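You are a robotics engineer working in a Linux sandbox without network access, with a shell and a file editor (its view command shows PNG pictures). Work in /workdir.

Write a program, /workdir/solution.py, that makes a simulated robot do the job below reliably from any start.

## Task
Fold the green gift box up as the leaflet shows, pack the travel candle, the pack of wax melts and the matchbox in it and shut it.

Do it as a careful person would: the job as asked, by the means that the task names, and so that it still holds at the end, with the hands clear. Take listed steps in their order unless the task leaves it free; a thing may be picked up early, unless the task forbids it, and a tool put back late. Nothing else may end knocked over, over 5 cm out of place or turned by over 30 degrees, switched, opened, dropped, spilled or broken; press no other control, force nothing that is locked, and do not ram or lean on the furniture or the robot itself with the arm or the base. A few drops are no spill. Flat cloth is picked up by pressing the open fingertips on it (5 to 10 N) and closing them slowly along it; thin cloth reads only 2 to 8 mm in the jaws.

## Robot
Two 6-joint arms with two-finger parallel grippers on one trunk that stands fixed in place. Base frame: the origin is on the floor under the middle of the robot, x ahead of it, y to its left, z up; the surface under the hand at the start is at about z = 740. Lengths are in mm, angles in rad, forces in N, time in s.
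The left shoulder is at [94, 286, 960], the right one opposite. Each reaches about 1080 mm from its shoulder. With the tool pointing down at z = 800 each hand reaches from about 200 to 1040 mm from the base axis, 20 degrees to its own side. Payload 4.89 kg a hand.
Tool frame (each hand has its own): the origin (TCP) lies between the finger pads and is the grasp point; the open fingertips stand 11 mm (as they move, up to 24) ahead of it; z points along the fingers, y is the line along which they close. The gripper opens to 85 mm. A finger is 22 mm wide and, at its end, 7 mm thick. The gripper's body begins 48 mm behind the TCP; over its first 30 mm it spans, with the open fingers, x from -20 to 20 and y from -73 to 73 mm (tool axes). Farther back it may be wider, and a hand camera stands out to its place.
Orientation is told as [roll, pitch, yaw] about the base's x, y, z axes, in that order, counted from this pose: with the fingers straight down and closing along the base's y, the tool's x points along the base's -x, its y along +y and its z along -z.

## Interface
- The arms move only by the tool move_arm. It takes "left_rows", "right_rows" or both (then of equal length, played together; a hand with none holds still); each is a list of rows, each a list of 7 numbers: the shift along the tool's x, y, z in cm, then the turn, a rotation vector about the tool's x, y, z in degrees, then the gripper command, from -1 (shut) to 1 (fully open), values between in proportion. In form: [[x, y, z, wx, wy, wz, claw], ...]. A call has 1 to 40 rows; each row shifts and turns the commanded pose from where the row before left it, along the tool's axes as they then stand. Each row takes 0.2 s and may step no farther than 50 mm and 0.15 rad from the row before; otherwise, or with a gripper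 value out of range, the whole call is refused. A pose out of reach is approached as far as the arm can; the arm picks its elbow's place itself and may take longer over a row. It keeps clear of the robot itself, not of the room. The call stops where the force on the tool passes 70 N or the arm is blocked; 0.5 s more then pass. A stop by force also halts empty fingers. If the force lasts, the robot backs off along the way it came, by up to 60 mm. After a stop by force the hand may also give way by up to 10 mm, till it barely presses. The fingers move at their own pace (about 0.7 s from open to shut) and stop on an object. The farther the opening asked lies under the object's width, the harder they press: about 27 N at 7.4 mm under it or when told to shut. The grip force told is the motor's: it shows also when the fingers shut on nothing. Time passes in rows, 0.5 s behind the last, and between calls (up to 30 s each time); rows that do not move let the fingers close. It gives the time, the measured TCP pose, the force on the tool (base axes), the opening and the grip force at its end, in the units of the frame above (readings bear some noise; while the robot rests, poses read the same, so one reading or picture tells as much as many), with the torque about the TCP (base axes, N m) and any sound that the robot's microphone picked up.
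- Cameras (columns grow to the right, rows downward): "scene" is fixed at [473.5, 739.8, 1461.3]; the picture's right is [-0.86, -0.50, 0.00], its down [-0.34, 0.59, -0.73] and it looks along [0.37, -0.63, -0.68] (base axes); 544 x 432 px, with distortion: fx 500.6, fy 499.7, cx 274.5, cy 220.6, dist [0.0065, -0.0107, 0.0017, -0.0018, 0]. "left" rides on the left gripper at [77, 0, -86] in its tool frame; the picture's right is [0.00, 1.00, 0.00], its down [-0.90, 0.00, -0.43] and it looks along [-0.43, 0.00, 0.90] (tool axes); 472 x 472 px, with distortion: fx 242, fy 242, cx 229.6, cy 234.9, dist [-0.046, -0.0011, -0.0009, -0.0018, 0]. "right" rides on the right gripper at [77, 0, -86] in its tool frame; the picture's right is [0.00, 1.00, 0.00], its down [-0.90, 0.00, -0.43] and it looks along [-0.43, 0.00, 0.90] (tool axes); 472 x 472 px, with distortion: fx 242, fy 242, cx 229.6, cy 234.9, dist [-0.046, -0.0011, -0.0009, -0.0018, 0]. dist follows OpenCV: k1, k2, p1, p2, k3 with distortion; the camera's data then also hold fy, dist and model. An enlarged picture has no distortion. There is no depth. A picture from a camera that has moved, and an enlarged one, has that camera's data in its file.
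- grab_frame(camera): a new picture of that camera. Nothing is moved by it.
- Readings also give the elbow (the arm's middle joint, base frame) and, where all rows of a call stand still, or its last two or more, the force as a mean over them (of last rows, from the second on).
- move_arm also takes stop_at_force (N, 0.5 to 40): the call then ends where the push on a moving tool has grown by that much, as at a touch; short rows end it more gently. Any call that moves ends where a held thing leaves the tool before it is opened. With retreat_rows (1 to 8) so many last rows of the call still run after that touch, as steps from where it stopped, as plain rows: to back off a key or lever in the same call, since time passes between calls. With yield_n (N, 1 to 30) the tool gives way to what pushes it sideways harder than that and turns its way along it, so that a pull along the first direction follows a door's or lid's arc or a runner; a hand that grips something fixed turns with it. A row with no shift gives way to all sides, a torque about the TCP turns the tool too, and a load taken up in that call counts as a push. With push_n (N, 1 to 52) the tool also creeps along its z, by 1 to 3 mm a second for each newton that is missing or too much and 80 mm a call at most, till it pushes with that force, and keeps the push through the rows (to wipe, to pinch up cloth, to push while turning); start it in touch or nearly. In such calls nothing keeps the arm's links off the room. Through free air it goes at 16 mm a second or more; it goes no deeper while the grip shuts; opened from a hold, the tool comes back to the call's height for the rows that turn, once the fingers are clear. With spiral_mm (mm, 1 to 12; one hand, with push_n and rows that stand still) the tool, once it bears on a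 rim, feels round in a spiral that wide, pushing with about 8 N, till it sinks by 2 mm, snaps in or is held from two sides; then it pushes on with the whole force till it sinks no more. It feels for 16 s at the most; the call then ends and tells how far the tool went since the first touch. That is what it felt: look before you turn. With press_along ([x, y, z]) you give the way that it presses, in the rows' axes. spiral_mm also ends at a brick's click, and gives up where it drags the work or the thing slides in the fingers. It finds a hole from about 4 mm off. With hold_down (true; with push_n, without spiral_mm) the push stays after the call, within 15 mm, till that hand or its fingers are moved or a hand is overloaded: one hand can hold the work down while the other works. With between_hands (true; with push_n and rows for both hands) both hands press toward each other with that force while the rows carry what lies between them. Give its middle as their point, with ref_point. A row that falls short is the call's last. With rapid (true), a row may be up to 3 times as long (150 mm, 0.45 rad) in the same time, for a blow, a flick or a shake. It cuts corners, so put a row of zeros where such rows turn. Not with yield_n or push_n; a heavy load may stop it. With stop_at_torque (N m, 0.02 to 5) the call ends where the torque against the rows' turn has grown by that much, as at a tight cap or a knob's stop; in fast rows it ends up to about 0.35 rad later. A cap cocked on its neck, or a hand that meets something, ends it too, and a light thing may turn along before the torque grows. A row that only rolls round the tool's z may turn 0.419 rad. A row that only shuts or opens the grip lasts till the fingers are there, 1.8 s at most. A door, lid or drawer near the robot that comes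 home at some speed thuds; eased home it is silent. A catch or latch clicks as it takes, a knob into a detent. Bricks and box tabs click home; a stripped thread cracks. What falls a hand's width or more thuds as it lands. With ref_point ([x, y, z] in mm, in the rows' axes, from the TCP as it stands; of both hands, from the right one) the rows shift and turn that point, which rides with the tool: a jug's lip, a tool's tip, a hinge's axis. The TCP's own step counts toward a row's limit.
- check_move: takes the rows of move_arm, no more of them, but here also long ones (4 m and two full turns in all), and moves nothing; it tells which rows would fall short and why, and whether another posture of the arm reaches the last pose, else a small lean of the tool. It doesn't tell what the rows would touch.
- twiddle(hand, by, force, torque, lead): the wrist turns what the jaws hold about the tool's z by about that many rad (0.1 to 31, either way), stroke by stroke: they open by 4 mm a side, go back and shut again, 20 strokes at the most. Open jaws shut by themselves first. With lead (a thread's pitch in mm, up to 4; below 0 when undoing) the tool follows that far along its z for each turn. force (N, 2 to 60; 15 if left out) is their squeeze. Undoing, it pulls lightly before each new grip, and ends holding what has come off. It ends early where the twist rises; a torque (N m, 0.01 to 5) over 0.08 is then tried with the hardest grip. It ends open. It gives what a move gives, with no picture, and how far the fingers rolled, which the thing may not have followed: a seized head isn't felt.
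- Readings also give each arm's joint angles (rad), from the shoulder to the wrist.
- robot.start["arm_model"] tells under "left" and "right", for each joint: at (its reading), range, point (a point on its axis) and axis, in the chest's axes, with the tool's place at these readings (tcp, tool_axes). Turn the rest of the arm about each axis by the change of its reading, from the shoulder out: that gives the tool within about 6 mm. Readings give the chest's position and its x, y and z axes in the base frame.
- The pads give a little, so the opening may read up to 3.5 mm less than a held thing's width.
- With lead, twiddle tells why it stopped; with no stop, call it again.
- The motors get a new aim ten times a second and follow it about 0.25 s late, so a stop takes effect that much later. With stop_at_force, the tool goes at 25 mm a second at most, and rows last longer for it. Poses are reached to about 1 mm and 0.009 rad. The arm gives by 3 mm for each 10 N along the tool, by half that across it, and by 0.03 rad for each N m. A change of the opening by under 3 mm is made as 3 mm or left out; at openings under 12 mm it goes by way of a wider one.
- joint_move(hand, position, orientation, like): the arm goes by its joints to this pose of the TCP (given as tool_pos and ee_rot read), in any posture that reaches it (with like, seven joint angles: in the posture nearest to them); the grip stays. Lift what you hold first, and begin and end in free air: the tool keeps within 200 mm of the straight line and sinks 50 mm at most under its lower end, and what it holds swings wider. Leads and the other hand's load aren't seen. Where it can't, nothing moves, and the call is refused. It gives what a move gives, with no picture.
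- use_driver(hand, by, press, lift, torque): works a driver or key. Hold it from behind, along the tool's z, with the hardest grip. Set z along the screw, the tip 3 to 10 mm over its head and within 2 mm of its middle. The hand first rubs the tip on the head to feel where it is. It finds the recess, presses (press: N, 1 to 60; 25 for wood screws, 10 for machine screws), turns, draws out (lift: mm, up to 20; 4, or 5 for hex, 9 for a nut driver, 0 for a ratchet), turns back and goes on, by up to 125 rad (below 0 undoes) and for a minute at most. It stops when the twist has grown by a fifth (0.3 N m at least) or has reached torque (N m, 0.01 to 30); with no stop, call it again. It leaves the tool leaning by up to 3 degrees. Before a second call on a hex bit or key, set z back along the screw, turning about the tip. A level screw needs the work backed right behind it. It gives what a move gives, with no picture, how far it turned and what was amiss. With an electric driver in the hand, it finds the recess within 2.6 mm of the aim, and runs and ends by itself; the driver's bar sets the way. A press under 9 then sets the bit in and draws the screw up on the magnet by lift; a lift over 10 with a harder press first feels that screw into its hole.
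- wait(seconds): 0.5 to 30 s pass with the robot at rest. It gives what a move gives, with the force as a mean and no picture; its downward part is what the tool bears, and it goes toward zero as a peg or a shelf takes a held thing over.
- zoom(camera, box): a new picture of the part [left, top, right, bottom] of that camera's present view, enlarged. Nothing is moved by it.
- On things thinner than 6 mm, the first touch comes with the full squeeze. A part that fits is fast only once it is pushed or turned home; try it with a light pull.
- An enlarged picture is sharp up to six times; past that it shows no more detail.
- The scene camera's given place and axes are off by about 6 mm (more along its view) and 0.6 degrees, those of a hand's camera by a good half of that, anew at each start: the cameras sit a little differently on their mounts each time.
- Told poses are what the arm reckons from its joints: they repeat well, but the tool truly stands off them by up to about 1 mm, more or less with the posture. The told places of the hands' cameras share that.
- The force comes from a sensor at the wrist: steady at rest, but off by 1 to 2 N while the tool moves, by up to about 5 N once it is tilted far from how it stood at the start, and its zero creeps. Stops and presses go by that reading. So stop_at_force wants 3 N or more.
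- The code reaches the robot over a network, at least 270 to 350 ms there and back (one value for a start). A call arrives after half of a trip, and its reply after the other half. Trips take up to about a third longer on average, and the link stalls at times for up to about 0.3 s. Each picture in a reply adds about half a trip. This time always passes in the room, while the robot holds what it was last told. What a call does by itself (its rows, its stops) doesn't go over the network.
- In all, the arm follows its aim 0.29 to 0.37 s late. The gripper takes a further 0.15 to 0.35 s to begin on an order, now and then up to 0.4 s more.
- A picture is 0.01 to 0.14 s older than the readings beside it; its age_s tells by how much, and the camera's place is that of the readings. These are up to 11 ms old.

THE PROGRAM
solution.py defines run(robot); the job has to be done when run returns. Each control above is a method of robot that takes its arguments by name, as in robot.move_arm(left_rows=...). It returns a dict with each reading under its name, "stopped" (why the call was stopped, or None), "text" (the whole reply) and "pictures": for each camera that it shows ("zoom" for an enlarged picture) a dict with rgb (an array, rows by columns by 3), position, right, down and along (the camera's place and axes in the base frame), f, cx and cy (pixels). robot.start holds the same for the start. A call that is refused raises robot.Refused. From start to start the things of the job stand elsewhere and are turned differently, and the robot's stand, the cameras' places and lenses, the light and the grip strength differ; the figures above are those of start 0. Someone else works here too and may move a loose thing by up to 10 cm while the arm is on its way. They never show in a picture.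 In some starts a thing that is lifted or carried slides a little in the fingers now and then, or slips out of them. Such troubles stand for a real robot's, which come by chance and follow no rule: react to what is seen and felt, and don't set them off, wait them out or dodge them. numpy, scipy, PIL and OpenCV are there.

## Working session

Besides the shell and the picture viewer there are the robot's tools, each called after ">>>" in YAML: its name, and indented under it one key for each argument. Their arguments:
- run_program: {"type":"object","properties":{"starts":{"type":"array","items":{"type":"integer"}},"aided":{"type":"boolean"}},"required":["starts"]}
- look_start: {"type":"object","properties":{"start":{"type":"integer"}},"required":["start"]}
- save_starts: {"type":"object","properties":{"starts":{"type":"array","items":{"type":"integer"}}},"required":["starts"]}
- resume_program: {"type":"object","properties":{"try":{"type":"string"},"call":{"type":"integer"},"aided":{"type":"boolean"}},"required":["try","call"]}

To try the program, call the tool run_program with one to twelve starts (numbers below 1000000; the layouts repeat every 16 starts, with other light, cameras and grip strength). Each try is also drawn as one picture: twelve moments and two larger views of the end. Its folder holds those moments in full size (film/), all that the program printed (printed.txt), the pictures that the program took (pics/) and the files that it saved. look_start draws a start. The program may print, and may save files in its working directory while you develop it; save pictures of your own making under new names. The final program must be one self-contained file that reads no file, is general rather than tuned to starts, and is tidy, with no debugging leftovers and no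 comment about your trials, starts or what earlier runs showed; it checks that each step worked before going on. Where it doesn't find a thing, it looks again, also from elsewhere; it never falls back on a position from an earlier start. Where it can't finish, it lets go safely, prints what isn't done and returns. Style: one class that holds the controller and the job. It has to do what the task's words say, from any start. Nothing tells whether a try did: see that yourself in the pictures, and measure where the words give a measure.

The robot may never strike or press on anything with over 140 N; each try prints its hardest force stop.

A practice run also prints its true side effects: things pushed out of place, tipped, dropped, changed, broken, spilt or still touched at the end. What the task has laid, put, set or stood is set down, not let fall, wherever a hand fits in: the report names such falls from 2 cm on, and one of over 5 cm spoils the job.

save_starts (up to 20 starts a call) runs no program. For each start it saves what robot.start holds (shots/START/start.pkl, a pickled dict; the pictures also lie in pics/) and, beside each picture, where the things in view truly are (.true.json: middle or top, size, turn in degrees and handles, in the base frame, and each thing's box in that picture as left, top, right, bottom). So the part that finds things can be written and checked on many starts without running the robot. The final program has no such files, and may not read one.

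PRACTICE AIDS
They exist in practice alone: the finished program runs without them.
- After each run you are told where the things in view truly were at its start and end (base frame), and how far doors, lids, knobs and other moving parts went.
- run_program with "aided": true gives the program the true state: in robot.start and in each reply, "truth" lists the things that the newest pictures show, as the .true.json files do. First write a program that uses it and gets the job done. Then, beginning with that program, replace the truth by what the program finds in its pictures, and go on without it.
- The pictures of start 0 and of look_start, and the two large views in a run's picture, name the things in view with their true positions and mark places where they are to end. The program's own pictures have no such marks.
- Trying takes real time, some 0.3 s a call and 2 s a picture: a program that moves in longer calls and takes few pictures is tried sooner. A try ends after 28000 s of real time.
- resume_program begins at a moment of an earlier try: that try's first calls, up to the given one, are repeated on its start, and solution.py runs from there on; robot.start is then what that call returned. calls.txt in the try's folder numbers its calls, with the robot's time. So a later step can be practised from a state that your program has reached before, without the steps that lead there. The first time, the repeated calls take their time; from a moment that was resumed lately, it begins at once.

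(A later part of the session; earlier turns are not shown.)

```bash
cd /workdir && cp cand_082.py good_082.py && cat endsheet.py && python3 endsheet.py 082
```

```text
import sys,glob,os
from PIL import Image, ImageDraw
run=sys.argv[1]
dirs=sorted(glob.glob(f'runs/{run}_start*'))
S=250
im=Image.new('RGB',(S*6,S*((len(dirs)+1)//2)))
for i,d in enumerate(dirs):
    z=sorted(glob.glob(d+'/pics/*_zoom.png'),key=lambda p:int(os.path.basename(p).split('_')[0]))
    for k,idx in enumerate((-8,-6,-2)):
        p=Image.open(z[idx]).convert('RGB').resize((S,S))
        p=p.point(lambda v:int(255*(v/255)**0.7))
        ImageDraw.Draw(p).text((3,3),d.split('start')[1]+' '+os.path.basename(z[idx])[:3],fill=(255,255,0))
        im.paste(p,(S*(3*(i%2)+k),S*(i//2)))
im.save('/tmp/a.png')
```

View /tmp/a.png

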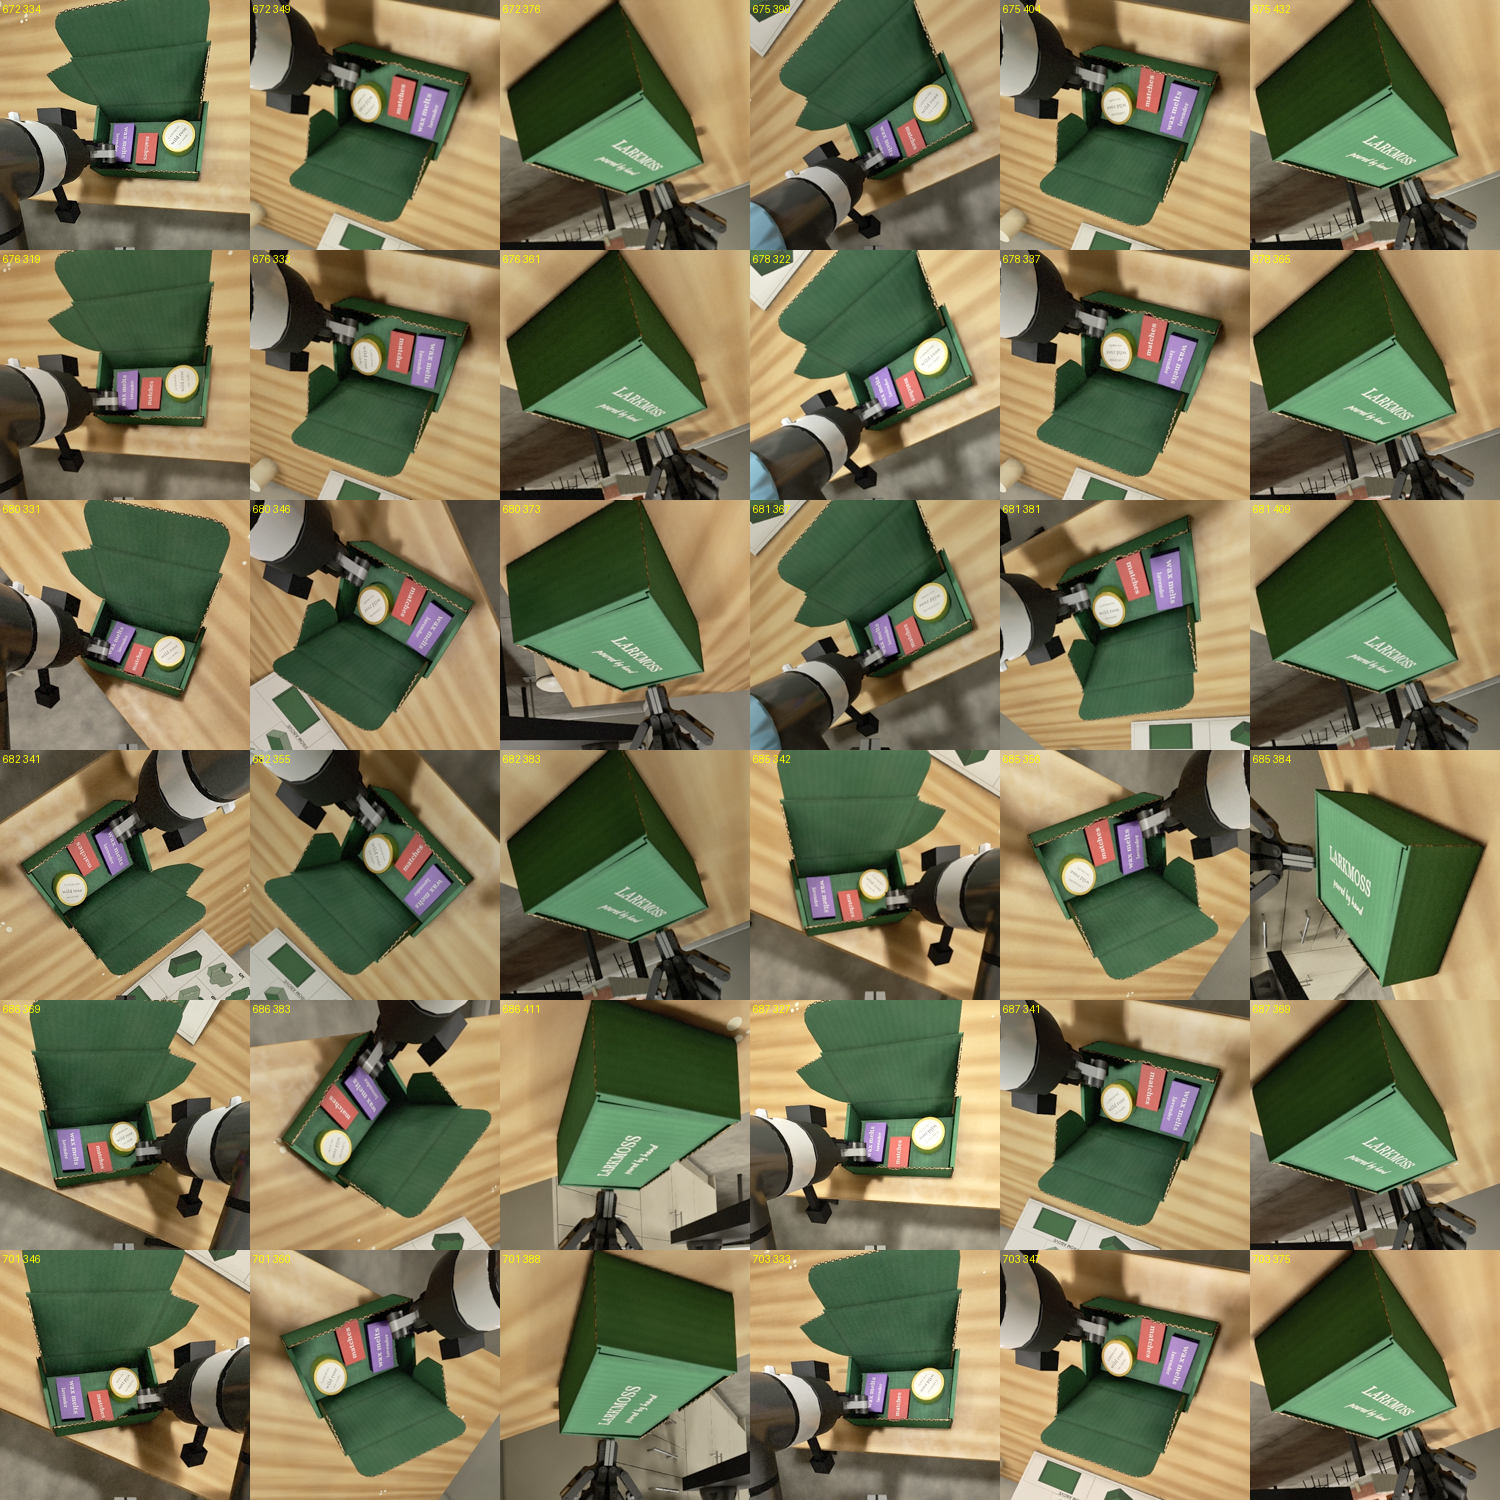

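```bash
cd /workdir && cmp good_082.py solution.py
```

```text
(no output)
```

>>> run_program:
  starts: [673,674,677,679,683,684,691,692,693,696,702,717]

```text
start 673: the program ran to its end; ended at 994 s after 355 calls; force stops 0; side effects: none; picture: runs/083_start673/film.png
truly, at the start (base frame, mm): green gift box middle [770.0, 216.0, 741.0], turned -126.0 degrees; travel candle middle [971.0, 507.0, 753.0], turned -139.0 degrees; green gift box inside top [773.0, 214.0, 742.0], turned -126.0 degrees; pack of wax melts middle [872.0, 20.0, 751.0], turned 9.0 degrees; matchbox middle [940.0, -135.0, 748.0], turned -56.0 degrees; green gift box right inner wall middle [661.0, 67.0, 741.0], turned to -0.0 degrees (shut 90.0, open 0.0); green gift box front wall middle [703.0, 265.0, 741.0], turned to 0.0 degrees (shut 90.0, open 0.0); green gift box right wall top middle [680.0, 92.0, 741.0], turned to -0.0 degrees (shut 90.0, open 0.0); green gift box right back ear middle [770.0, 78.0, 741.0], turned to 0.0 degrees (shut 90.0, open 0.0); green gift box right lid wing middle [843.0, 33.0, 741.0], turned to -0.0 degrees (shut 90.0, open 0.0); green gift box left front ear middle [770.0, 355.0, 741.0], turned to -0.0 degrees (shut 90.0, open 0.0); green gift box right front ear middle [638.0, 174.0, 741.0], turned to 0.0 degrees (shut 90.0, open 0.0); green gift box right outer wall middle [699.0, 119.0, 741.0], turned to 0.0 degrees (shut 90.0, open 0.0)
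truly, at the end (base frame, mm): green gift box middle [696.0, 196.0, 741.0], turned -89.0 degrees; travel candle middle [712.0, 149.0, 755.0], turned -138.0 degrees; green gift box inside top [700.0, 197.0, 742.0], turned -89.0 degrees; pack of wax melts middle [697.0, 247.0, 751.0], turned 11.0 degrees; matchbox middle [694.0, 200.0, 750.0], turned 1.0 degrees; green gift box right wall top middle [697.0, 108.0, 801.0], turned to 89.0 degrees (shut 90.0, open 0.0); green gift box right front ear middle [667.0, 108.0, 770.0], turned to 89.8 degrees (shut 90.0, open 0.0); green gift box right outer wall middle [697.0, 105.0, 771.0], turned to 89.6 degrees (shut 90.0, open 0.0); green gift box right lid wing middle [697.0, 114.0, 777.0], turned to 91.3 degrees (shut 90.0, open 0.0); green gift box right inner wall middle [697.0, 110.0, 772.0], turned to 91.3 degrees (shut 90.0, open 0.0); green gift box right back ear middle [727.0, 108.0, 769.0], turned to 89.8 degrees (shut 90.0, open 0.0); green gift box lid middle [696.0, 196.0, 799.0], turned to 91.0 degrees (shut 90.0, open 0.0); green gift box front wall middle [642.0, 196.0, 771.0], turned to 89.2 degrees (shut 90.0, open 0.0); green gift box tuck flap middle [644.0, 196.0, 770.0], turned to 88.6 degrees (shut 90.0, open 0.0); green gift box back wall middle [749.0, 197.0, 771.0], turned to 91.2 degrees (shut 90.0, open 0.0); green gift box left wall top middle [695.0, 285.0, 801.0], turned to 88.7 degrees (shut 90.0, open 0.0)
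truly, parts that move: green gift box right inner wall turns from 90 (shut) to 0 (open) degrees: -0 at the start, -0 to 105.1 on the way, 91.3 at the end; green gift box front wall turns from 90 (shut) to 0 (open) degrees: 0 at the start, -16.2 to 141.1 on the way, 89.2 at the end; green gift box right wall top turns from 90 (shut) to 0 (open) degrees: -0 at the start, -0 to 102.4 on the way, 89 at the end; green gift box right back ear turns from 90 (shut) to 0 (open) degrees: 0 at the start, -0.1 to 161 on the way, 89.8 at the end; green gift box right lid wing turns from 90 (shut) to 0 (open) degrees: -0 at the start, -0 to 154.9 on the way, 91.3 at the end; green gift box left front ear turns from 90 (shut) to 0 (open) degrees: -0 at the start, -1.3 to 155.5 on the way, 89.5 at the end; green gift box right front ear turns from 90 (shut) to 0 (open) degrees: 0 at the start, -3.8 to 156.8 on the way, 89.8 at the end; green gift box right outer wall turns from 90 (shut) to 0 (open) degrees: 0 at the start, -0.5 to 90.5 on the way, 89.6 at the end
The pack of wax melts has slipped from the right hand.
The box is folded, packed and shut.

start 674: the program ran to its end; ended at 932 s after 324 calls; force stops 0; side effects: none; picture: runs/083_start674/film.png
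truly, at the start (base frame, mm): green gift box middle [767.0, 232.0, 741.0], turned -102.0 degrees; travel candle middle [928.0, 431.0, 753.0], turned 119.0 degrees; green gift box inside top [771.0, 231.0, 742.0], turned -102.0 degrees; pack of wax melts middle [805.0, -198.0, 749.0], turned -20.0 degrees; matchbox middle [907.0, -194.0, 748.0], turned 156.0 degrees; green gift box left front ear middle [711.0, 358.0, 741.0], turned to -0.0 degrees (shut 90.0, open 0.0); green gift box left inner wall middle [806.0, 413.0, 741.0], turned to 0.0 degrees (shut 90.0, open 0.0); green gift box left wall top middle [799.0, 382.0, 741.0], turned to 0.0 degrees (shut 90.0, open 0.0); green gift box left outer wall middle [792.0, 350.0, 741.0], turned to -0.0 degrees (shut 90.0, open 0.0); green gift box front wall middle [686.0, 249.0, 741.0], turned to 0.0 degrees (shut 90.0, open 0.0); green gift box left back ear middle [871.0, 324.0, 741.0], turned to 0.0 degrees (shut 90.0, open 0.0); green gift box right inner wall middle [729.0, 51.0, 741.0], turned to 0.0 degrees (shut 90.0, open 0.0); green gift box right wall top middle [736.0, 82.0, 741.0], turned to 0.0 degrees (shut 90.0, open 0.0); green gift box back wall middle [849.0, 215.0, 741.0], turned to -0.0 degrees (shut 90.0, open 0.0); green gift box right front ear middle [664.0, 139.0, 741.0], turned to -0.0 degrees (shut 90.0, open 0.0); green gift box right outer wall middle [742.0, 113.0, 741.0], turned to -0.0 degrees (shut 90.0, open 0.0)
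truly, at the end (base frame, mm): green gift box middle [745.0, 141.0, 741.0], turned -91.0 degrees; travel candle middle [757.0, 95.0, 755.0], turned 76.0 degrees; green gift box inside top [749.0, 141.0, 742.0], turned -91.0 degrees; green gift box right wall top middle [743.0, 52.0, 801.0], turned to 88.4 degrees (shut 90.0, open 0.0); green gift box right front ear middle [713.0, 53.0, 770.0], turned to 89.7 degrees (shut 90.0, open 0.0); green gift box right outer wall middle [743.0, 50.0, 771.0], turned to 89.6 degrees (shut 90.0, open 0.0); green gift box right lid wing middle [743.0, 59.0, 777.0], turned to 92.0 degrees (shut 90.0, open 0.0); green gift box right inner wall middle [743.0, 55.0, 772.0], turned to 92.0 degrees (shut 90.0, open 0.0); green gift box right back ear middle [773.0, 52.0, 769.0], turned to 89.7 degrees (shut 90.0, open 0.0); green gift box lid middle [745.0, 141.0, 799.0], turned to 91.0 degrees (shut 90.0, open 0.0); green gift box front wall middle [691.0, 142.0, 771.0], turned to 89.3 degrees (shut 90.0, open 0.0); green gift box tuck flap middle [693.0, 142.0, 770.0], turned to 88.6 degrees (shut 90.0, open 0.0); green gift box back wall middle [798.0, 140.0, 771.0], turned to 91.1 degrees (shut 90.0, open 0.0); green gift box left wall top middle [747.0, 230.0, 801.0], turned to 89.1 degrees (shut 90.0, open 0.0); green gift box left back ear middle [776.0, 229.0, 769.0], turned to 89.5 degrees (shut 90.0, open 0.0); green gift box left outer wall middle [747.0, 232.0, 771.0], turned to 89.6 degrees (shut 90.0, open 0.0)
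truly, parts that move: green gift box left front ear turns from 90 (shut) to 0 (open) degrees: -0 at the start, -3.1 to 155.2 on the way, 89.8 at the end; green gift box left inner wall turns from 90 (shut) to 0 (open) degrees: 0 at the start, 0 to 106.5 on the way, 91 at the end; green gift box left wall top turns from 90 (shut) to 0 (open) degrees: 0 at the start, 0 to 100.5 on the way, 89.1 at the end; green gift box left outer wall turns from 90 (shut) to 0 (open) degrees: -0 at the start, -0 to 90.5 on the way, 89.6 at the end; green gift box front wall turns from 90 (shut) to 0 (open) degrees: 0 at the start, -17.2 to 140.3 on the way, 89.3 at the end; green gift box left back ear turns from 90 (shut) to 0 (open) degrees: 0 at the start, -0.1 to 162 on the way, 89.5 at the end; green gift box right inner wall turns from 90 (shut) to 0 (open) degrees: 0 at the start, 0 to 106.5 on the way, 92 at the end; green gift box right wall top turns from 90 (shut) to 0 (open) degrees: 0 at the start, 0 to 94 on the way, 88.4 at the end
The box is folded, packed and shut.

start 677: the program ran to its end; ended at 935 s after 325 calls; force stops 0; side effects: none; picture: runs/083_start677/film.png
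truly, at the start (base frame, mm): green gift box middle [749.0, 281.0, 741.0], turned -94.0 degrees; travel candle middle [907.0, 508.0, 753.0], turned 93.0 degrees; green gift box inside top [753.0, 280.0, 742.0], turned -94.0 degrees; pack of wax melts middle [716.0, -69.0, 749.0], turned -159.0 degrees; matchbox middle [705.0, -183.0, 748.0], turned 72.0 degrees; green gift box left front ear middle [675.0, 398.0, 741.0], turned to -0.0 degrees (shut 90.0, open 0.0); green gift box left inner wall middle [761.0, 465.0, 741.0], turned to 0.0 degrees (shut 90.0, open 0.0); green gift box left wall top middle [759.0, 434.0, 741.0], turned to 0.0 degrees (shut 90.0, open 0.0); green gift box front wall middle [666.0, 286.0, 741.0], turned to 0.0 degrees (shut 90.0, open 0.0); green gift box left outer wall middle [757.0, 401.0, 741.0], turned to -0.0 degrees (shut 90.0, open 0.0); green gift box right inner wall middle [736.0, 96.0, 741.0], turned to 0.0 degrees (shut 90.0, open 0.0); green gift box left back ear middle [838.0, 387.0, 741.0], turned to 0.0 degrees (shut 90.0, open 0.0); green gift box right wall top middle [739.0, 128.0, 741.0], turned to 0.0 degrees (shut 90.0, open 0.0); green gift box right front ear middle [660.0, 175.0, 741.0], turned to -0.0 degrees (shut 90.0, open 0.0)
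truly, at the end (base frame, mm): green gift box middle [704.0, 213.0, 741.0], turned -91.0 degrees; travel candle middle [717.0, 162.0, 755.0], turned 94.0 degrees; green gift box inside top [708.0, 213.0, 742.0], turned -91.0 degrees; pack of wax melts middle [709.0, 265.0, 751.0], turned 180.0 degrees; green gift box right wall top middle [702.0, 124.0, 801.0], turned to 89.1 degrees (shut 90.0, open 0.0); green gift box right front ear middle [672.0, 125.0, 770.0], turned to 89.6 degrees (shut 90.0, open 0.0); green gift box right outer wall middle [702.0, 122.0, 771.0], turned to 89.6 degrees (shut 90.0, open 0.0); green gift box right lid wing middle [702.0, 130.0, 777.0], turned to 90.3 degrees (shut 90.0, open 0.0); green gift box right inner wall middle [702.0, 126.0, 772.0], turned to 91.2 degrees (shut 90.0, open 0.0); green gift box right back ear middle [732.0, 124.0, 769.0], turned to 89.7 degrees (shut 90.0, open 0.0); green gift box lid middle [704.0, 213.0, 799.0], turned to 91.0 degrees (shut 90.0, open 0.0); green gift box front wall middle [650.0, 214.0, 771.0], turned to 89.3 degrees (shut 90.0, open 0.0); green gift box tuck flap middle [652.0, 214.0, 770.0], turned to 88.5 degrees (shut 90.0, open 0.0); green gift box back wall middle [757.0, 212.0, 771.0], turned to 91.1 degrees (shut 90.0, open 0.0); pillar candle middle [1160.0, 700.0, 800.0], turned 180.0 degrees; green gift box left wall top middle [705.0, 302.0, 801.0], turned to 89.1 degrees (shut 90.0, open 0.0)
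truly, parts that move: green gift box left front ear turns from 90 (shut) to 0 (open) degrees: -0 at the start, -1.3 to 153.8 on the way, 89.5 at the end; green gift box left inner wall turns from 90 (shut) to 0 (open) degrees: 0 at the start, 0 to 98.9 on the way, 91 at the end; green gift box left wall top turns from 90 (shut) to 0 (open) degrees: 0 at the start, 0 to 95.3 on the way, 89.1 at the end; green gift box front wall turns from 90 (shut) to 0 (open) degrees: 0 at the start, -15.5 to 141.5 on the way, 89.3 at the end; green gift box left outer wall turns from 90 (shut) to 0 (open) degrees: -0 at the start, -1.3 to 91.1 on the way, 89.6 at the end; green gift box right inner wall turns from 90 (shut) to 0 (open) degrees: 0 at the start, 0 to 106.9 on the way, 91.2 at the end; green gift box left back ear turns from 90 (shut) to 0 (open) degrees: 0 at the start, 0 to 160.6 on the way, 89.5 at the end; green gift box right wall top turns from 90 (shut) to 0 (open) degrees: 0 at the start, 0 to 102.3 on the way, 89.1 at the end
The box is folded, packed and shut.

start 679: the program ran to its end; ended at 947 s after 332 calls; force stops 0; side effects: none; picture: runs/083_start679/film.png
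truly, at the start (base frame, mm): green gift box middle [780.0, 54.0, 741.0], turned -71.0 degrees; travel candle middle [743.0, 371.0, 753.0], turned 78.0 degrees; green gift box inside top [784.0, 56.0, 742.0], turned -71.0 degrees; pack of wax melts middle [989.0, -210.0, 749.0], turned -33.0 degrees; matchbox middle [722.0, -204.0, 748.0], turned -7.0 degrees; green gift box right front ear middle [738.0, -78.0, 741.0], turned to -0.0 degrees (shut 90.0, open 0.0); green gift box right inner wall middle [839.0, -121.0, 741.0], turned to 0.0 degrees (shut 90.0, open 0.0); green gift box right wall top middle [828.0, -91.0, 741.0], turned to 0.0 degrees (shut 90.0, open 0.0); green gift box right outer wall middle [818.0, -60.0, 741.0], turned to -0.0 degrees (shut 90.0, open 0.0); green gift box left inner wall middle [721.0, 230.0, 741.0], turned to 0.0 degrees (shut 90.0, open 0.0); green gift box left wall top middle [731.0, 200.0, 741.0], turned to 0.0 degrees (shut 90.0, open 0.0); green gift box left front ear middle [667.0, 135.0, 741.0], turned to -0.0 degrees (shut 90.0, open 0.0); green gift box left outer wall middle [741.0, 169.0, 741.0], turned to -0.0 degrees (shut 90.0, open 0.0); green gift box front wall middle [701.0, 28.0, 741.0], turned to 0.0 degrees (shut 90.0, open 0.0); green gift box left back ear middle [822.0, 186.0, 741.0], turned to 0.0 degrees (shut 90.0, open 0.0); green gift box right back ear middle [893.0, -26.0, 741.0], turned to 0.0 degrees (shut 90.0, open 0.0)
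truly, at the end (base frame, mm): green gift box middle [693.0, 48.0, 741.0], turned -90.0 degrees; travel candle middle [709.0, 2.0, 755.0], turned -50.0 degrees; green gift box inside top [697.0, 48.0, 742.0], turned -90.0 degrees; pack of wax melts middle [698.0, 97.0, 751.0], turned 1.0 degrees; matchbox middle [678.0, 54.0, 750.0], turned 0.0 degrees; green gift box right wall top middle [694.0, -41.0, 801.0], turned to 89.2 degrees (shut 90.0, open 0.0); green gift box right back ear middle [723.0, -40.0, 769.0], turned to 89.5 degrees (shut 90.0, open 0.0); green gift box right outer wall middle [694.0, -43.0, 771.0], turned to 89.6 degrees (shut 90.0, open 0.0); green gift box right lid wing middle [693.0, -34.0, 777.0], turned to 90.7 degrees (shut 90.0, open 0.0); green gift box right inner wall middle [694.0, -38.0, 772.0], turned to 91.2 degrees (shut 90.0, open 0.0); green gift box right front ear middle [663.0, -41.0, 770.0], turned to 89.6 degrees (shut 90.0, open 0.0); green gift box lid middle [693.0, 48.0, 799.0], turned to 91.0 degrees (shut 90.0, open 0.0); green gift box back wall middle [746.0, 48.0, 771.0], turned to 91.1 degrees (shut 90.0, open 0.0); green gift box tuck flap middle [641.0, 48.0, 770.0], turned to 88.6 degrees (shut 90.0, open 0.0); green gift box front wall middle [639.0, 48.0, 771.0], turned to 89.3 degrees (shut 90.0, open 0.0); green gift box left wall top middle [693.0, 137.0, 801.0], turned to 88.9 degrees (shut 90.0, open 0.0)
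truly, parts that move: green gift box right front ear turns from 90 (shut) to 0 (open) degrees: -0 at the start, -4.5 to 156 on the way, 89.6 at the end; green gift box right inner wall turns from 90 (shut) to 0 (open) degrees: 0 at the start, 0 to 105.8 on the way, 91.2 at the end; green gift box right wall top turns from 90 (shut) to 0 (open) degrees: 0 at the start, 0 to 102.5 on the way, 89.2 at the end; green gift box right outer wall turns from 90 (shut) to 0 (open) degrees: -0 at the start, -0.4 to 90.4 on the way, 89.6 at the end; green gift box left inner wall turns from 90 (shut) to 0 (open) degrees: 0 at the start, 0 to 97.3 on the way, 91.2 at the end; green gift box left wall top turns from 90 (shut) to 0 (open) degrees: 0 at the start, 0 to 97.3 on the way, 88.9 at the end; green gift box left front ear turns from 90 (shut) to 0 (open) degrees: -0 at the start, -1.3 to 156.6 on the way, 89.5 at the end; green gift box left outer wall turns from 90 (shut) to 0 (open) degrees: -0 at the start, -0.7 to 90.6 on the way, 89.6 at the end
The box is folded, packed and shut.

start 683: the program ran to its end; ended at 222 s after 75 calls; force stops 0; side effects: gift box on the floor; picture: runs/083_start683/film.png
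truly, at the start (base frame, mm): green gift box middle [748.0, 208.0, 741.0], turned -73.0 degrees; travel candle middle [841.0, 484.0, 753.0], turned 104.0 degrees; green gift box inside top [751.0, 209.0, 742.0], turned -73.0 degrees; pack of wax melts middle [722.0, -182.0, 749.0], turned -71.0 degrees; matchbox middle [910.0, -59.0, 748.0], turned -24.0 degrees; green gift box left front ear middle [636.0, 290.0, 741.0], turned to -0.0 degrees (shut 90.0, open 0.0); green gift box left inner wall middle [692.0, 384.0, 741.0], turned to 0.0 degrees (shut 90.0, open 0.0); green gift box left wall top middle [702.0, 354.0, 741.0], turned to 0.0 degrees (shut 90.0, open 0.0); green gift box left outer wall middle [711.0, 323.0, 741.0], turned to -0.0 degrees (shut 90.0, open 0.0); green gift box right front ear middle [703.0, 76.0, 741.0], turned to -0.0 degrees (shut 90.0, open 0.0); green gift box front wall middle [668.0, 183.0, 741.0], turned to 0.0 degrees (shut 90.0, open 0.0); green gift box right inner wall middle [803.0, 31.0, 741.0], turned to 0.0 degrees (shut 90.0, open 0.0); green gift box right wall top middle [794.0, 62.0, 741.0], turned to 0.0 degrees (shut 90.0, open 0.0); green gift box right outer wall middle [784.0, 92.0, 741.0], turned to -0.0 degrees (shut 90.0, open 0.0); green gift box left back ear middle [792.0, 339.0, 741.0], turned to 0.0 degrees (shut 90.0, open 0.0)
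truly, at the end (base frame, mm): green gift box middle [-188.0, 375.0, 19.0], turned 124.0 degrees; travel candle middle [841.0, 484.0, 753.0], turned 104.0 degrees; green gift box inside top [-185.0, 377.0, 18.0], turned 124.0 degrees; pack of wax melts middle [717.0, -276.0, 749.0], turned -71.0 degrees; matchbox middle [910.0, -59.0, 748.0], turned -24.0 degrees
truly, parts that move: green gift box left front ear turns from 90 (shut) to 0 (open) degrees: -0 at the start, -0 to 0.1 on the way, 0.1 at the end; green gift box left inner wall turns from 90 (shut) to 0 (open) degrees: 0 at the start, 0 to 0 on the way, 0 at the end; green gift box left wall top turns from 90 (shut) to 0 (open) degrees: 0 at the start, 0 to 0 on the way, 0 at the end; green gift box left outer wall turns from 90 (shut) to 0 (open) degrees: -0 at the start, -0.3 to -0 on the way, -0.3 at the end; green gift box right front ear turns from 90 (shut) to 0 (open) degrees: -0 at the start, -0 to -0 on the way, 0 at the end; green gift box front wall turns from 90 (shut) to 0 (open) degrees: 0 at the start, 0 to 0 on the way, 0 at the end; green gift box right inner wall turns from 90 (shut) to 0 (open) degrees: 0 at the start, 0 to 0 on the way, 0 at the end; green gift box right wall top turns from 90 (shut) to 0 (open) degrees: 0 at the start, 0 to 0 on the way, -0 at the end
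The pack of wax melts has slipped from the right hand.
Stopped, as the box cannot be made out. Not done: take up the blank; raise the front and back walls; fold the ears in; raise the side walls and roll the inner walls in; lock the side walls; pack the things; fold the lid's wings; fold the tuck flap; shut the lid.

start 684: the program ran to its end; ended at 908 s after 305 calls; force stops 0; side effects: none; picture: runs/083_start684/film.png
truly, at the start (base frame, mm): green gift box middle [721.0, 20.0, 741.0], turned -88.0 degrees; travel candle middle [937.0, 387.0, 753.0], turned 25.0 degrees; green gift box inside top [725.0, 21.0, 742.0], turned -88.0 degrees; pack of wax melts middle [914.0, -263.0, 749.0], turned -16.0 degrees; matchbox middle [844.0, -174.0, 748.0], turned 133.0 degrees; green gift box left inner wall middle [715.0, 205.0, 741.0], turned to 0.0 degrees (shut 90.0, open 0.0); green gift box right inner wall middle [727.0, -165.0, 741.0], turned to 0.0 degrees (shut 90.0, open 0.0); green gift box left wall top middle [716.0, 174.0, 741.0], turned to 0.0 degrees (shut 90.0, open 0.0); green gift box right wall top middle [726.0, -133.0, 741.0], turned to 0.0 degrees (shut 90.0, open 0.0); green gift box right front ear middle [643.0, -94.0, 741.0], turned to -0.0 degrees (shut 90.0, open 0.0); green gift box left outer wall middle [717.0, 141.0, 741.0], turned to -0.0 degrees (shut 90.0, open 0.0); green gift box right outer wall middle [725.0, -100.0, 741.0], turned to -0.0 degrees (shut 90.0, open 0.0); green gift box left front ear middle [635.0, 130.0, 741.0], turned to -0.0 degrees (shut 90.0, open 0.0); green gift box left back ear middle [799.0, 135.0, 741.0], turned to 0.0 degrees (shut 90.0, open 0.0); green gift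 box right back ear middle [806.0, -89.0, 741.0], turned to 0.0 degrees (shut 90.0, open 0.0); green gift box left lid wing middle [884.0, 131.0, 741.0], turned to 0.0 degrees (shut 90.0, open 0.0)
truly, at the end (base frame, mm): green gift box middle [694.0, 49.0, 741.0], turned -91.0 degrees; travel candle middle [709.0, 3.0, 755.0], turned 21.0 degrees; green gift box inside top [698.0, 49.0, 742.0], turned -91.0 degrees; green gift box right wall top middle [692.0, -39.0, 801.0], turned to 88.5 degrees (shut 90.0, open 0.0); green gift box right outer wall middle [692.0, -42.0, 771.0], turned to 89.6 degrees (shut 90.0, open 0.0); green gift box right lid wing middle [692.0, -32.0, 777.0], turned to 92.0 degrees (shut 90.0, open 0.0); green gift box right back ear middle [722.0, -40.0, 769.0], turned to 89.9 degrees (shut 90.0, open 0.0); green gift box lid middle [694.0, 49.0, 799.0], turned to 91.0 degrees (shut 90.0, open 0.0); green gift box front wall middle [640.0, 51.0, 771.0], turned to 89.2 degrees (shut 90.0, open 0.0); green gift box tuck flap middle [642.0, 51.0, 770.0], turned to 88.6 degrees (shut 90.0, open 0.0); green gift box back wall middle [747.0, 48.0, 771.0], turned to 91.2 degrees (shut 90.0, open 0.0); green gift box left wall top middle [696.0, 138.0, 801.0], turned to 88.7 degrees (shut 90.0, open 0.0); green gift box left back ear middle [726.0, 137.0, 769.0], turned to 89.5 degrees (shut 90.0, open 0.0); green gift box left outer wall middle [696.0, 140.0, 771.0], turned to 89.6 degrees (shut 90.0, open 0.0); pillar candle middle [1160.0, 600.0, 800.0], turned 180.0 degrees; green gift box left inner wall middle [696.0, 136.0, 772.0], turned to 91.4 degrees (shut 90.0, open 0.0)
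truly, parts that move: green gift box left inner wall turns from 90 (shut) to 0 (open) degrees: 0 at the start, 0 to 106.8 on the way, 91.4 at the end; green gift box right inner wall turns from 90 (shut) to 0 (open) degrees: 0 at the start, 0 to 106.5 on the way, 91.8 at the end; green gift box left wall top turns from 90 (shut) to 0 (open) degrees: 0 at the start, 0 to 95 on the way, 88.7 at the end; green gift box right wall top turns from 90 (shut) to 0 (open) degrees: 0 at the start, 0 to 102.5 on the way, 88.5 at the end; green gift box right front ear turns from 90 (shut) to 0 (open) degrees: -0 at the start, -3.6 to 155.6 on the way, 89.9 at the end; green gift box left outer wall turns from 90 (shut) to 0 (open) degrees: -0 at the start, -0 to 90.5 on the way, 89.6 at the end; green gift box right outer wall turns from 90 (shut) to 0 (open) degrees: -0 at the start, -0 to 90.5 on the way, 89.6 at the end; green gift box left front ear turns from 90 (shut) to 0 (open) degrees: -0 at the start, -1.3 to 154.6 on the way, 89.5 at the end
The box is folded, packed and shut.

start 691: the program ran to its end; ended at 1002 s after 352 calls; force stops 0; side effects: none; picture: runs/083_start691/film.png
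truly, at the start (base frame, mm): green gift box middle [780.0, 157.0, 741.0], turned 42.0 degrees; travel candle middle [991.0, 484.0, 753.0], turned -35.0 degrees; green gift box inside top [777.0, 160.0, 742.0], turned 42.0 degrees; pack of wax melts middle [1047.0, -182.0, 749.0], turned 122.0 degrees; matchbox middle [910.0, -184.0, 748.0], turned 138.0 degrees; green gift box lid middle [670.0, 281.0, 741.0], turned to -0.0 degrees (shut 90.0, open 0.0); green gift box tuck flap middle [617.0, 340.0, 741.0], turned to -0.0 degrees (shut 90.0, open 0.0); green gift box left lid wing middle [590.0, 212.0, 741.0], turned to -0.0 degrees (shut 90.0, open 0.0); green gift box back wall middle [724.0, 219.0, 741.0], turned to -0.0 degrees (shut 90.0, open 0.0); green gift box right lid wing middle [747.0, 351.0, 741.0], turned to 0.0 degrees (shut 90.0, open 0.0); green gift box left back ear middle [642.0, 144.0, 741.0], turned to 0.0 degrees (shut 90.0, open 0.0); green gift box right back ear middle [809.0, 292.0, 741.0], turned to 0.0 degrees (shut 90.0, open 0.0); green gift box left inner wall middle [641.0, 34.0, 741.0], turned to 0.0 degrees (shut 90.0, open 0.0); green gift box left wall top middle [665.0, 55.0, 741.0], turned to -0.0 degrees (shut 90.0, open 0.0); green gift box left outer wall middle [689.0, 76.0, 741.0], turned to -0.0 degrees (shut 90.0, open 0.0); green gift box right outer wall middle [870.0, 237.0, 741.0], turned to -0.0 degrees (shut 90.0, open 0.0)
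truly, at the end (base frame, mm): green gift box middle [752.0, 149.0, 741.0], turned -89.0 degrees; travel candle middle [767.0, 100.0, 755.0], turned -40.0 degrees; green gift box inside top [756.0, 149.0, 742.0], turned -89.0 degrees; pack of wax melts middle [754.0, 198.0, 751.0], turned -176.0 degrees; matchbox middle [742.0, 149.0, 750.0], turned -180.0 degrees; green gift box right wall top middle [753.0, 60.0, 801.0], turned to 88.8 degrees (shut 90.0, open 0.0); green gift box right front ear middle [723.0, 60.0, 770.0], turned to 89.6 degrees (shut 90.0, open 0.0); green gift box right outer wall middle [753.0, 58.0, 771.0], turned to 89.6 degrees (shut 90.0, open 0.0); green gift box right lid wing middle [753.0, 67.0, 777.0], turned to 89.9 degrees (shut 90.0, open 0.0); green gift box right inner wall middle [753.0, 63.0, 772.0], turned to 91.5 degrees (shut 90.0, open 0.0); green gift box right back ear middle [783.0, 61.0, 769.0], turned to 89.7 degrees (shut 90.0, open 0.0); green gift box lid middle [752.0, 149.0, 799.0], turned to 91.1 degrees (shut 90.0, open 0.0); green gift box front wall middle [698.0, 149.0, 771.0], turned to 89.4 degrees (shut 90.0, open 0.0); green gift box tuck flap middle [700.0, 149.0, 770.0], turned to 88.5 degrees (shut 90.0, open 0.0); green gift box back wall middle [805.0, 150.0, 771.0], turned to 91.0 degrees (shut 90.0, open 0.0); green gift box left wall top middle [751.0, 238.0, 801.0], turned to 88.9 degrees (shut 90.0, open 0.0)
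truly, parts that move: green gift box lid turns from 90 (shut) to 0 (open) degrees: -0 at the start, -15.9 to 91.1 on the way, 91.1 at the end; green gift box tuck flap turns from 90 (shut) to 0 (open) degrees: -0 at the start, -0.1 to 119.3 on the way, 88.5 at the end; green gift box left lid wing turns from 90 (shut) to 0 (open) degrees: -0 at the start, -0 to 156.2 on the way, 92 at the end; green gift box back wall turns from 90 (shut) to 0 (open) degrees: -0 at the start, -0.6 to 137.9 on the way, 91 at the end; green gift box right lid wing turns from 90 (shut) to 0 (open) degrees: 0 at the start, 0 to 153.3 on the way, 89.9 at the end; green gift box left back ear turns from 90 (shut) to 0 (open) degrees: 0 at the start, -0.2 to 160.7 on the way, 89.5 at the end; green gift box right back ear turns from 90 (shut) to 0 (open) degrees: 0 at the start, 0 to 159.4 on the way, 89.7 at the end; green gift box left inner wall turns from 90 (shut) to 0 (open) degrees: 0 at the start, 0 to 95.7 on the way, 91.3 at the end
The box is folded, packed and shut.

start 692: the program ran to its end; ended at 986 s after 342 calls; force stops 0; side effects: none; picture: runs/083_start692/film.png
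truly, at the start (base frame, mm): green gift box middle [759.0, 210.0, 741.0], turned -83.0 degrees; travel candle middle [677.0, 501.0, 753.0], turned 105.0 degrees; green gift box inside top [763.0, 210.0, 742.0], turned -83.0 degrees; pack of wax melts middle [948.0, -70.0, 749.0], turned 45.0 degrees; matchbox middle [711.0, -110.0, 748.0], turned 26.0 degrees; green gift box left front ear middle [664.0, 311.0, 741.0], turned to -0.0 degrees (shut 90.0, open 0.0); green gift box left inner wall middle [736.0, 393.0, 741.0], turned to 0.0 degrees (shut 90.0, open 0.0); green gift box left wall top middle [740.0, 362.0, 741.0], turned to 0.0 degrees (shut 90.0, open 0.0); green gift box right inner wall middle [781.0, 26.0, 741.0], turned to 0.0 degrees (shut 90.0, open 0.0); green gift box left outer wall middle [744.0, 330.0, 741.0], turned to -0.0 degrees (shut 90.0, open 0.0); green gift box front wall middle [676.0, 200.0, 741.0], turned to 0.0 degrees (shut 90.0, open 0.0); green gift box right front ear middle [691.0, 89.0, 741.0], turned to -0.0 degrees (shut 90.0, open 0.0); green gift box right wall top middle [778.0, 58.0, 741.0], turned to 0.0 degrees (shut 90.0, open 0.0); green gift box right outer wall middle [774.0, 90.0, 741.0], turned to -0.0 degrees (shut 90.0, open 0.0); green gift box left back ear middle [826.0, 331.0, 741.0], turned to 0.0 degrees (shut 90.0, open 0.0); green gift box right back ear middle [854.0, 109.0, 741.0], turned to 0.0 degrees (shut 90.0, open 0.0)
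truly, at the end (base frame, mm): green gift box middle [700.0, 193.0, 741.0], turned -89.0 degrees; travel candle middle [715.0, 146.0, 755.0], turned 77.0 degrees; matchbox middle [693.0, 197.0, 750.0], turned 1.0 degrees; green gift box right wall top middle [701.0, 105.0, 801.0], turned to 88.8 degrees (shut 90.0, open 0.0); green gift box right front ear middle [671.0, 104.0, 770.0], turned to 89.7 degrees (shut 90.0, open 0.0); green gift box right outer wall middle [701.0, 102.0, 771.0], turned to 89.6 degrees (shut 90.0, open 0.0); green gift box right lid wing middle [701.0, 111.0, 777.0], turned to 91.1 degrees (shut 90.0, open 0.0); green gift box right inner wall middle [701.0, 107.0, 772.0], turned to 91.5 degrees (shut 90.0, open 0.0); green gift box lid middle [700.0, 193.0, 799.0], turned to 91.1 degrees (shut 90.0, open 0.0); green gift box front wall middle [646.0, 193.0, 771.0], turned to 89.3 degrees (shut 90.0, open 0.0); green gift box tuck flap middle [648.0, 193.0, 770.0], turned to 88.5 degrees (shut 90.0, open 0.0); green gift box back wall middle [753.0, 194.0, 771.0], turned to 91.1 degrees (shut 90.0, open 0.0); green gift box left wall top middle [699.0, 282.0, 801.0], turned to 88.8 degrees (shut 90.0, open 0.0); green gift box left back ear middle [728.0, 282.0, 769.0], turned to 89.5 degrees (shut 90.0, open 0.0); green gift box left outer wall middle [699.0, 284.0, 771.0], turned to 89.6 degrees (shut 90.0, open 0.0); green gift box left inner wall middle [699.0, 279.0, 772.0], turned to 91.3 degrees (shut 90.0, open 0.0)
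truly, parts that move: green gift box left front ear turns from 90 (shut) to 0 (open) degrees: -0 at the start, -1.3 to 154.7 on the way, 89.5 at the end; green gift box left inner wall turns from 90 (shut) to 0 (open) degrees: 0 at the start, 0 to 101.5 on the way, 91.3 at the end; green gift box left wall top turns from 90 (shut) to 0 (open) degrees: 0 at the start, 0 to 98 on the way, 88.8 at the end; green gift box right inner wall turns from 90 (shut) to 0 (open) degrees: 0 at the start, 0 to 104.6 on the way, 91.5 at the end; green gift box left outer wall turns from 90 (shut) to 0 (open) degrees: -0 at the start, -0.4 to 90.6 on the way, 89.6 at the end; green gift box front wall turns from 90 (shut) to 0 (open) degrees: 0 at the start, -17.3 to 141.5 on the way, 89.3 at the end; green gift box right front ear turns from 90 (shut) to 0 (open) degrees: -0 at the start, -4.2 to 155.8 on the way, 89.7 at the end; green gift box right wall top turns from 90 (shut) to 0 (open) degrees: 0 at the start, 0 to 102.6 on the way, 88.8 at the end
The box is folded, packed and shut.

start 693: the program ran to its end; ended at 904 s after 315 calls; force stops 0; side effects: none; picture: runs/083_start693/film.png
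truly, at the start (base frame, mm): green gift box middle [749.0, 281.0, 741.0], turned -94.0 degrees; travel candle middle [907.0, 508.0, 753.0], turned 93.0 degrees; green gift box inside top [753.0, 280.0, 742.0], turned -94.0 degrees; pack of wax melts middle [716.0, -69.0, 749.0], turned -159.0 degrees; matchbox middle [705.0, -183.0, 748.0], turned 72.0 degrees; green gift box left front ear middle [675.0, 398.0, 741.0], turned to -0.0 degrees (shut 90.0, open 0.0); green gift box front wall middle [666.0, 286.0, 741.0], turned to 0.0 degrees (shut 90.0, open 0.0); green gift box left outer wall middle [757.0, 401.0, 741.0], turned to -0.0 degrees (shut 90.0, open 0.0); green gift box left wall top middle [759.0, 434.0, 741.0], turned to 0.0 degrees (shut 90.0, open 0.0); green gift box left inner wall middle [761.0, 465.0, 741.0], turned to 0.0 degrees (shut 90.0, open 0.0); green gift box right inner wall middle [736.0, 96.0, 741.0], turned to 0.0 degrees (shut 90.0, open 0.0); green gift box right wall top middle [739.0, 128.0, 741.0], turned to 0.0 degrees (shut 90.0, open 0.0); green gift box right front ear middle [660.0, 175.0, 741.0], turned to -0.0 degrees (shut 90.0, open 0.0); green gift box left back ear middle [838.0, 387.0, 741.0], turned to 0.0 degrees (shut 90.0, open 0.0); green gift box right outer wall middle [741.0, 160.0, 741.0], turned to -0.0 degrees (shut 90.0, open 0.0); green gift box back wall middle [832.0, 275.0, 741.0], turned to -0.0 degrees (shut 90.0, open 0.0)
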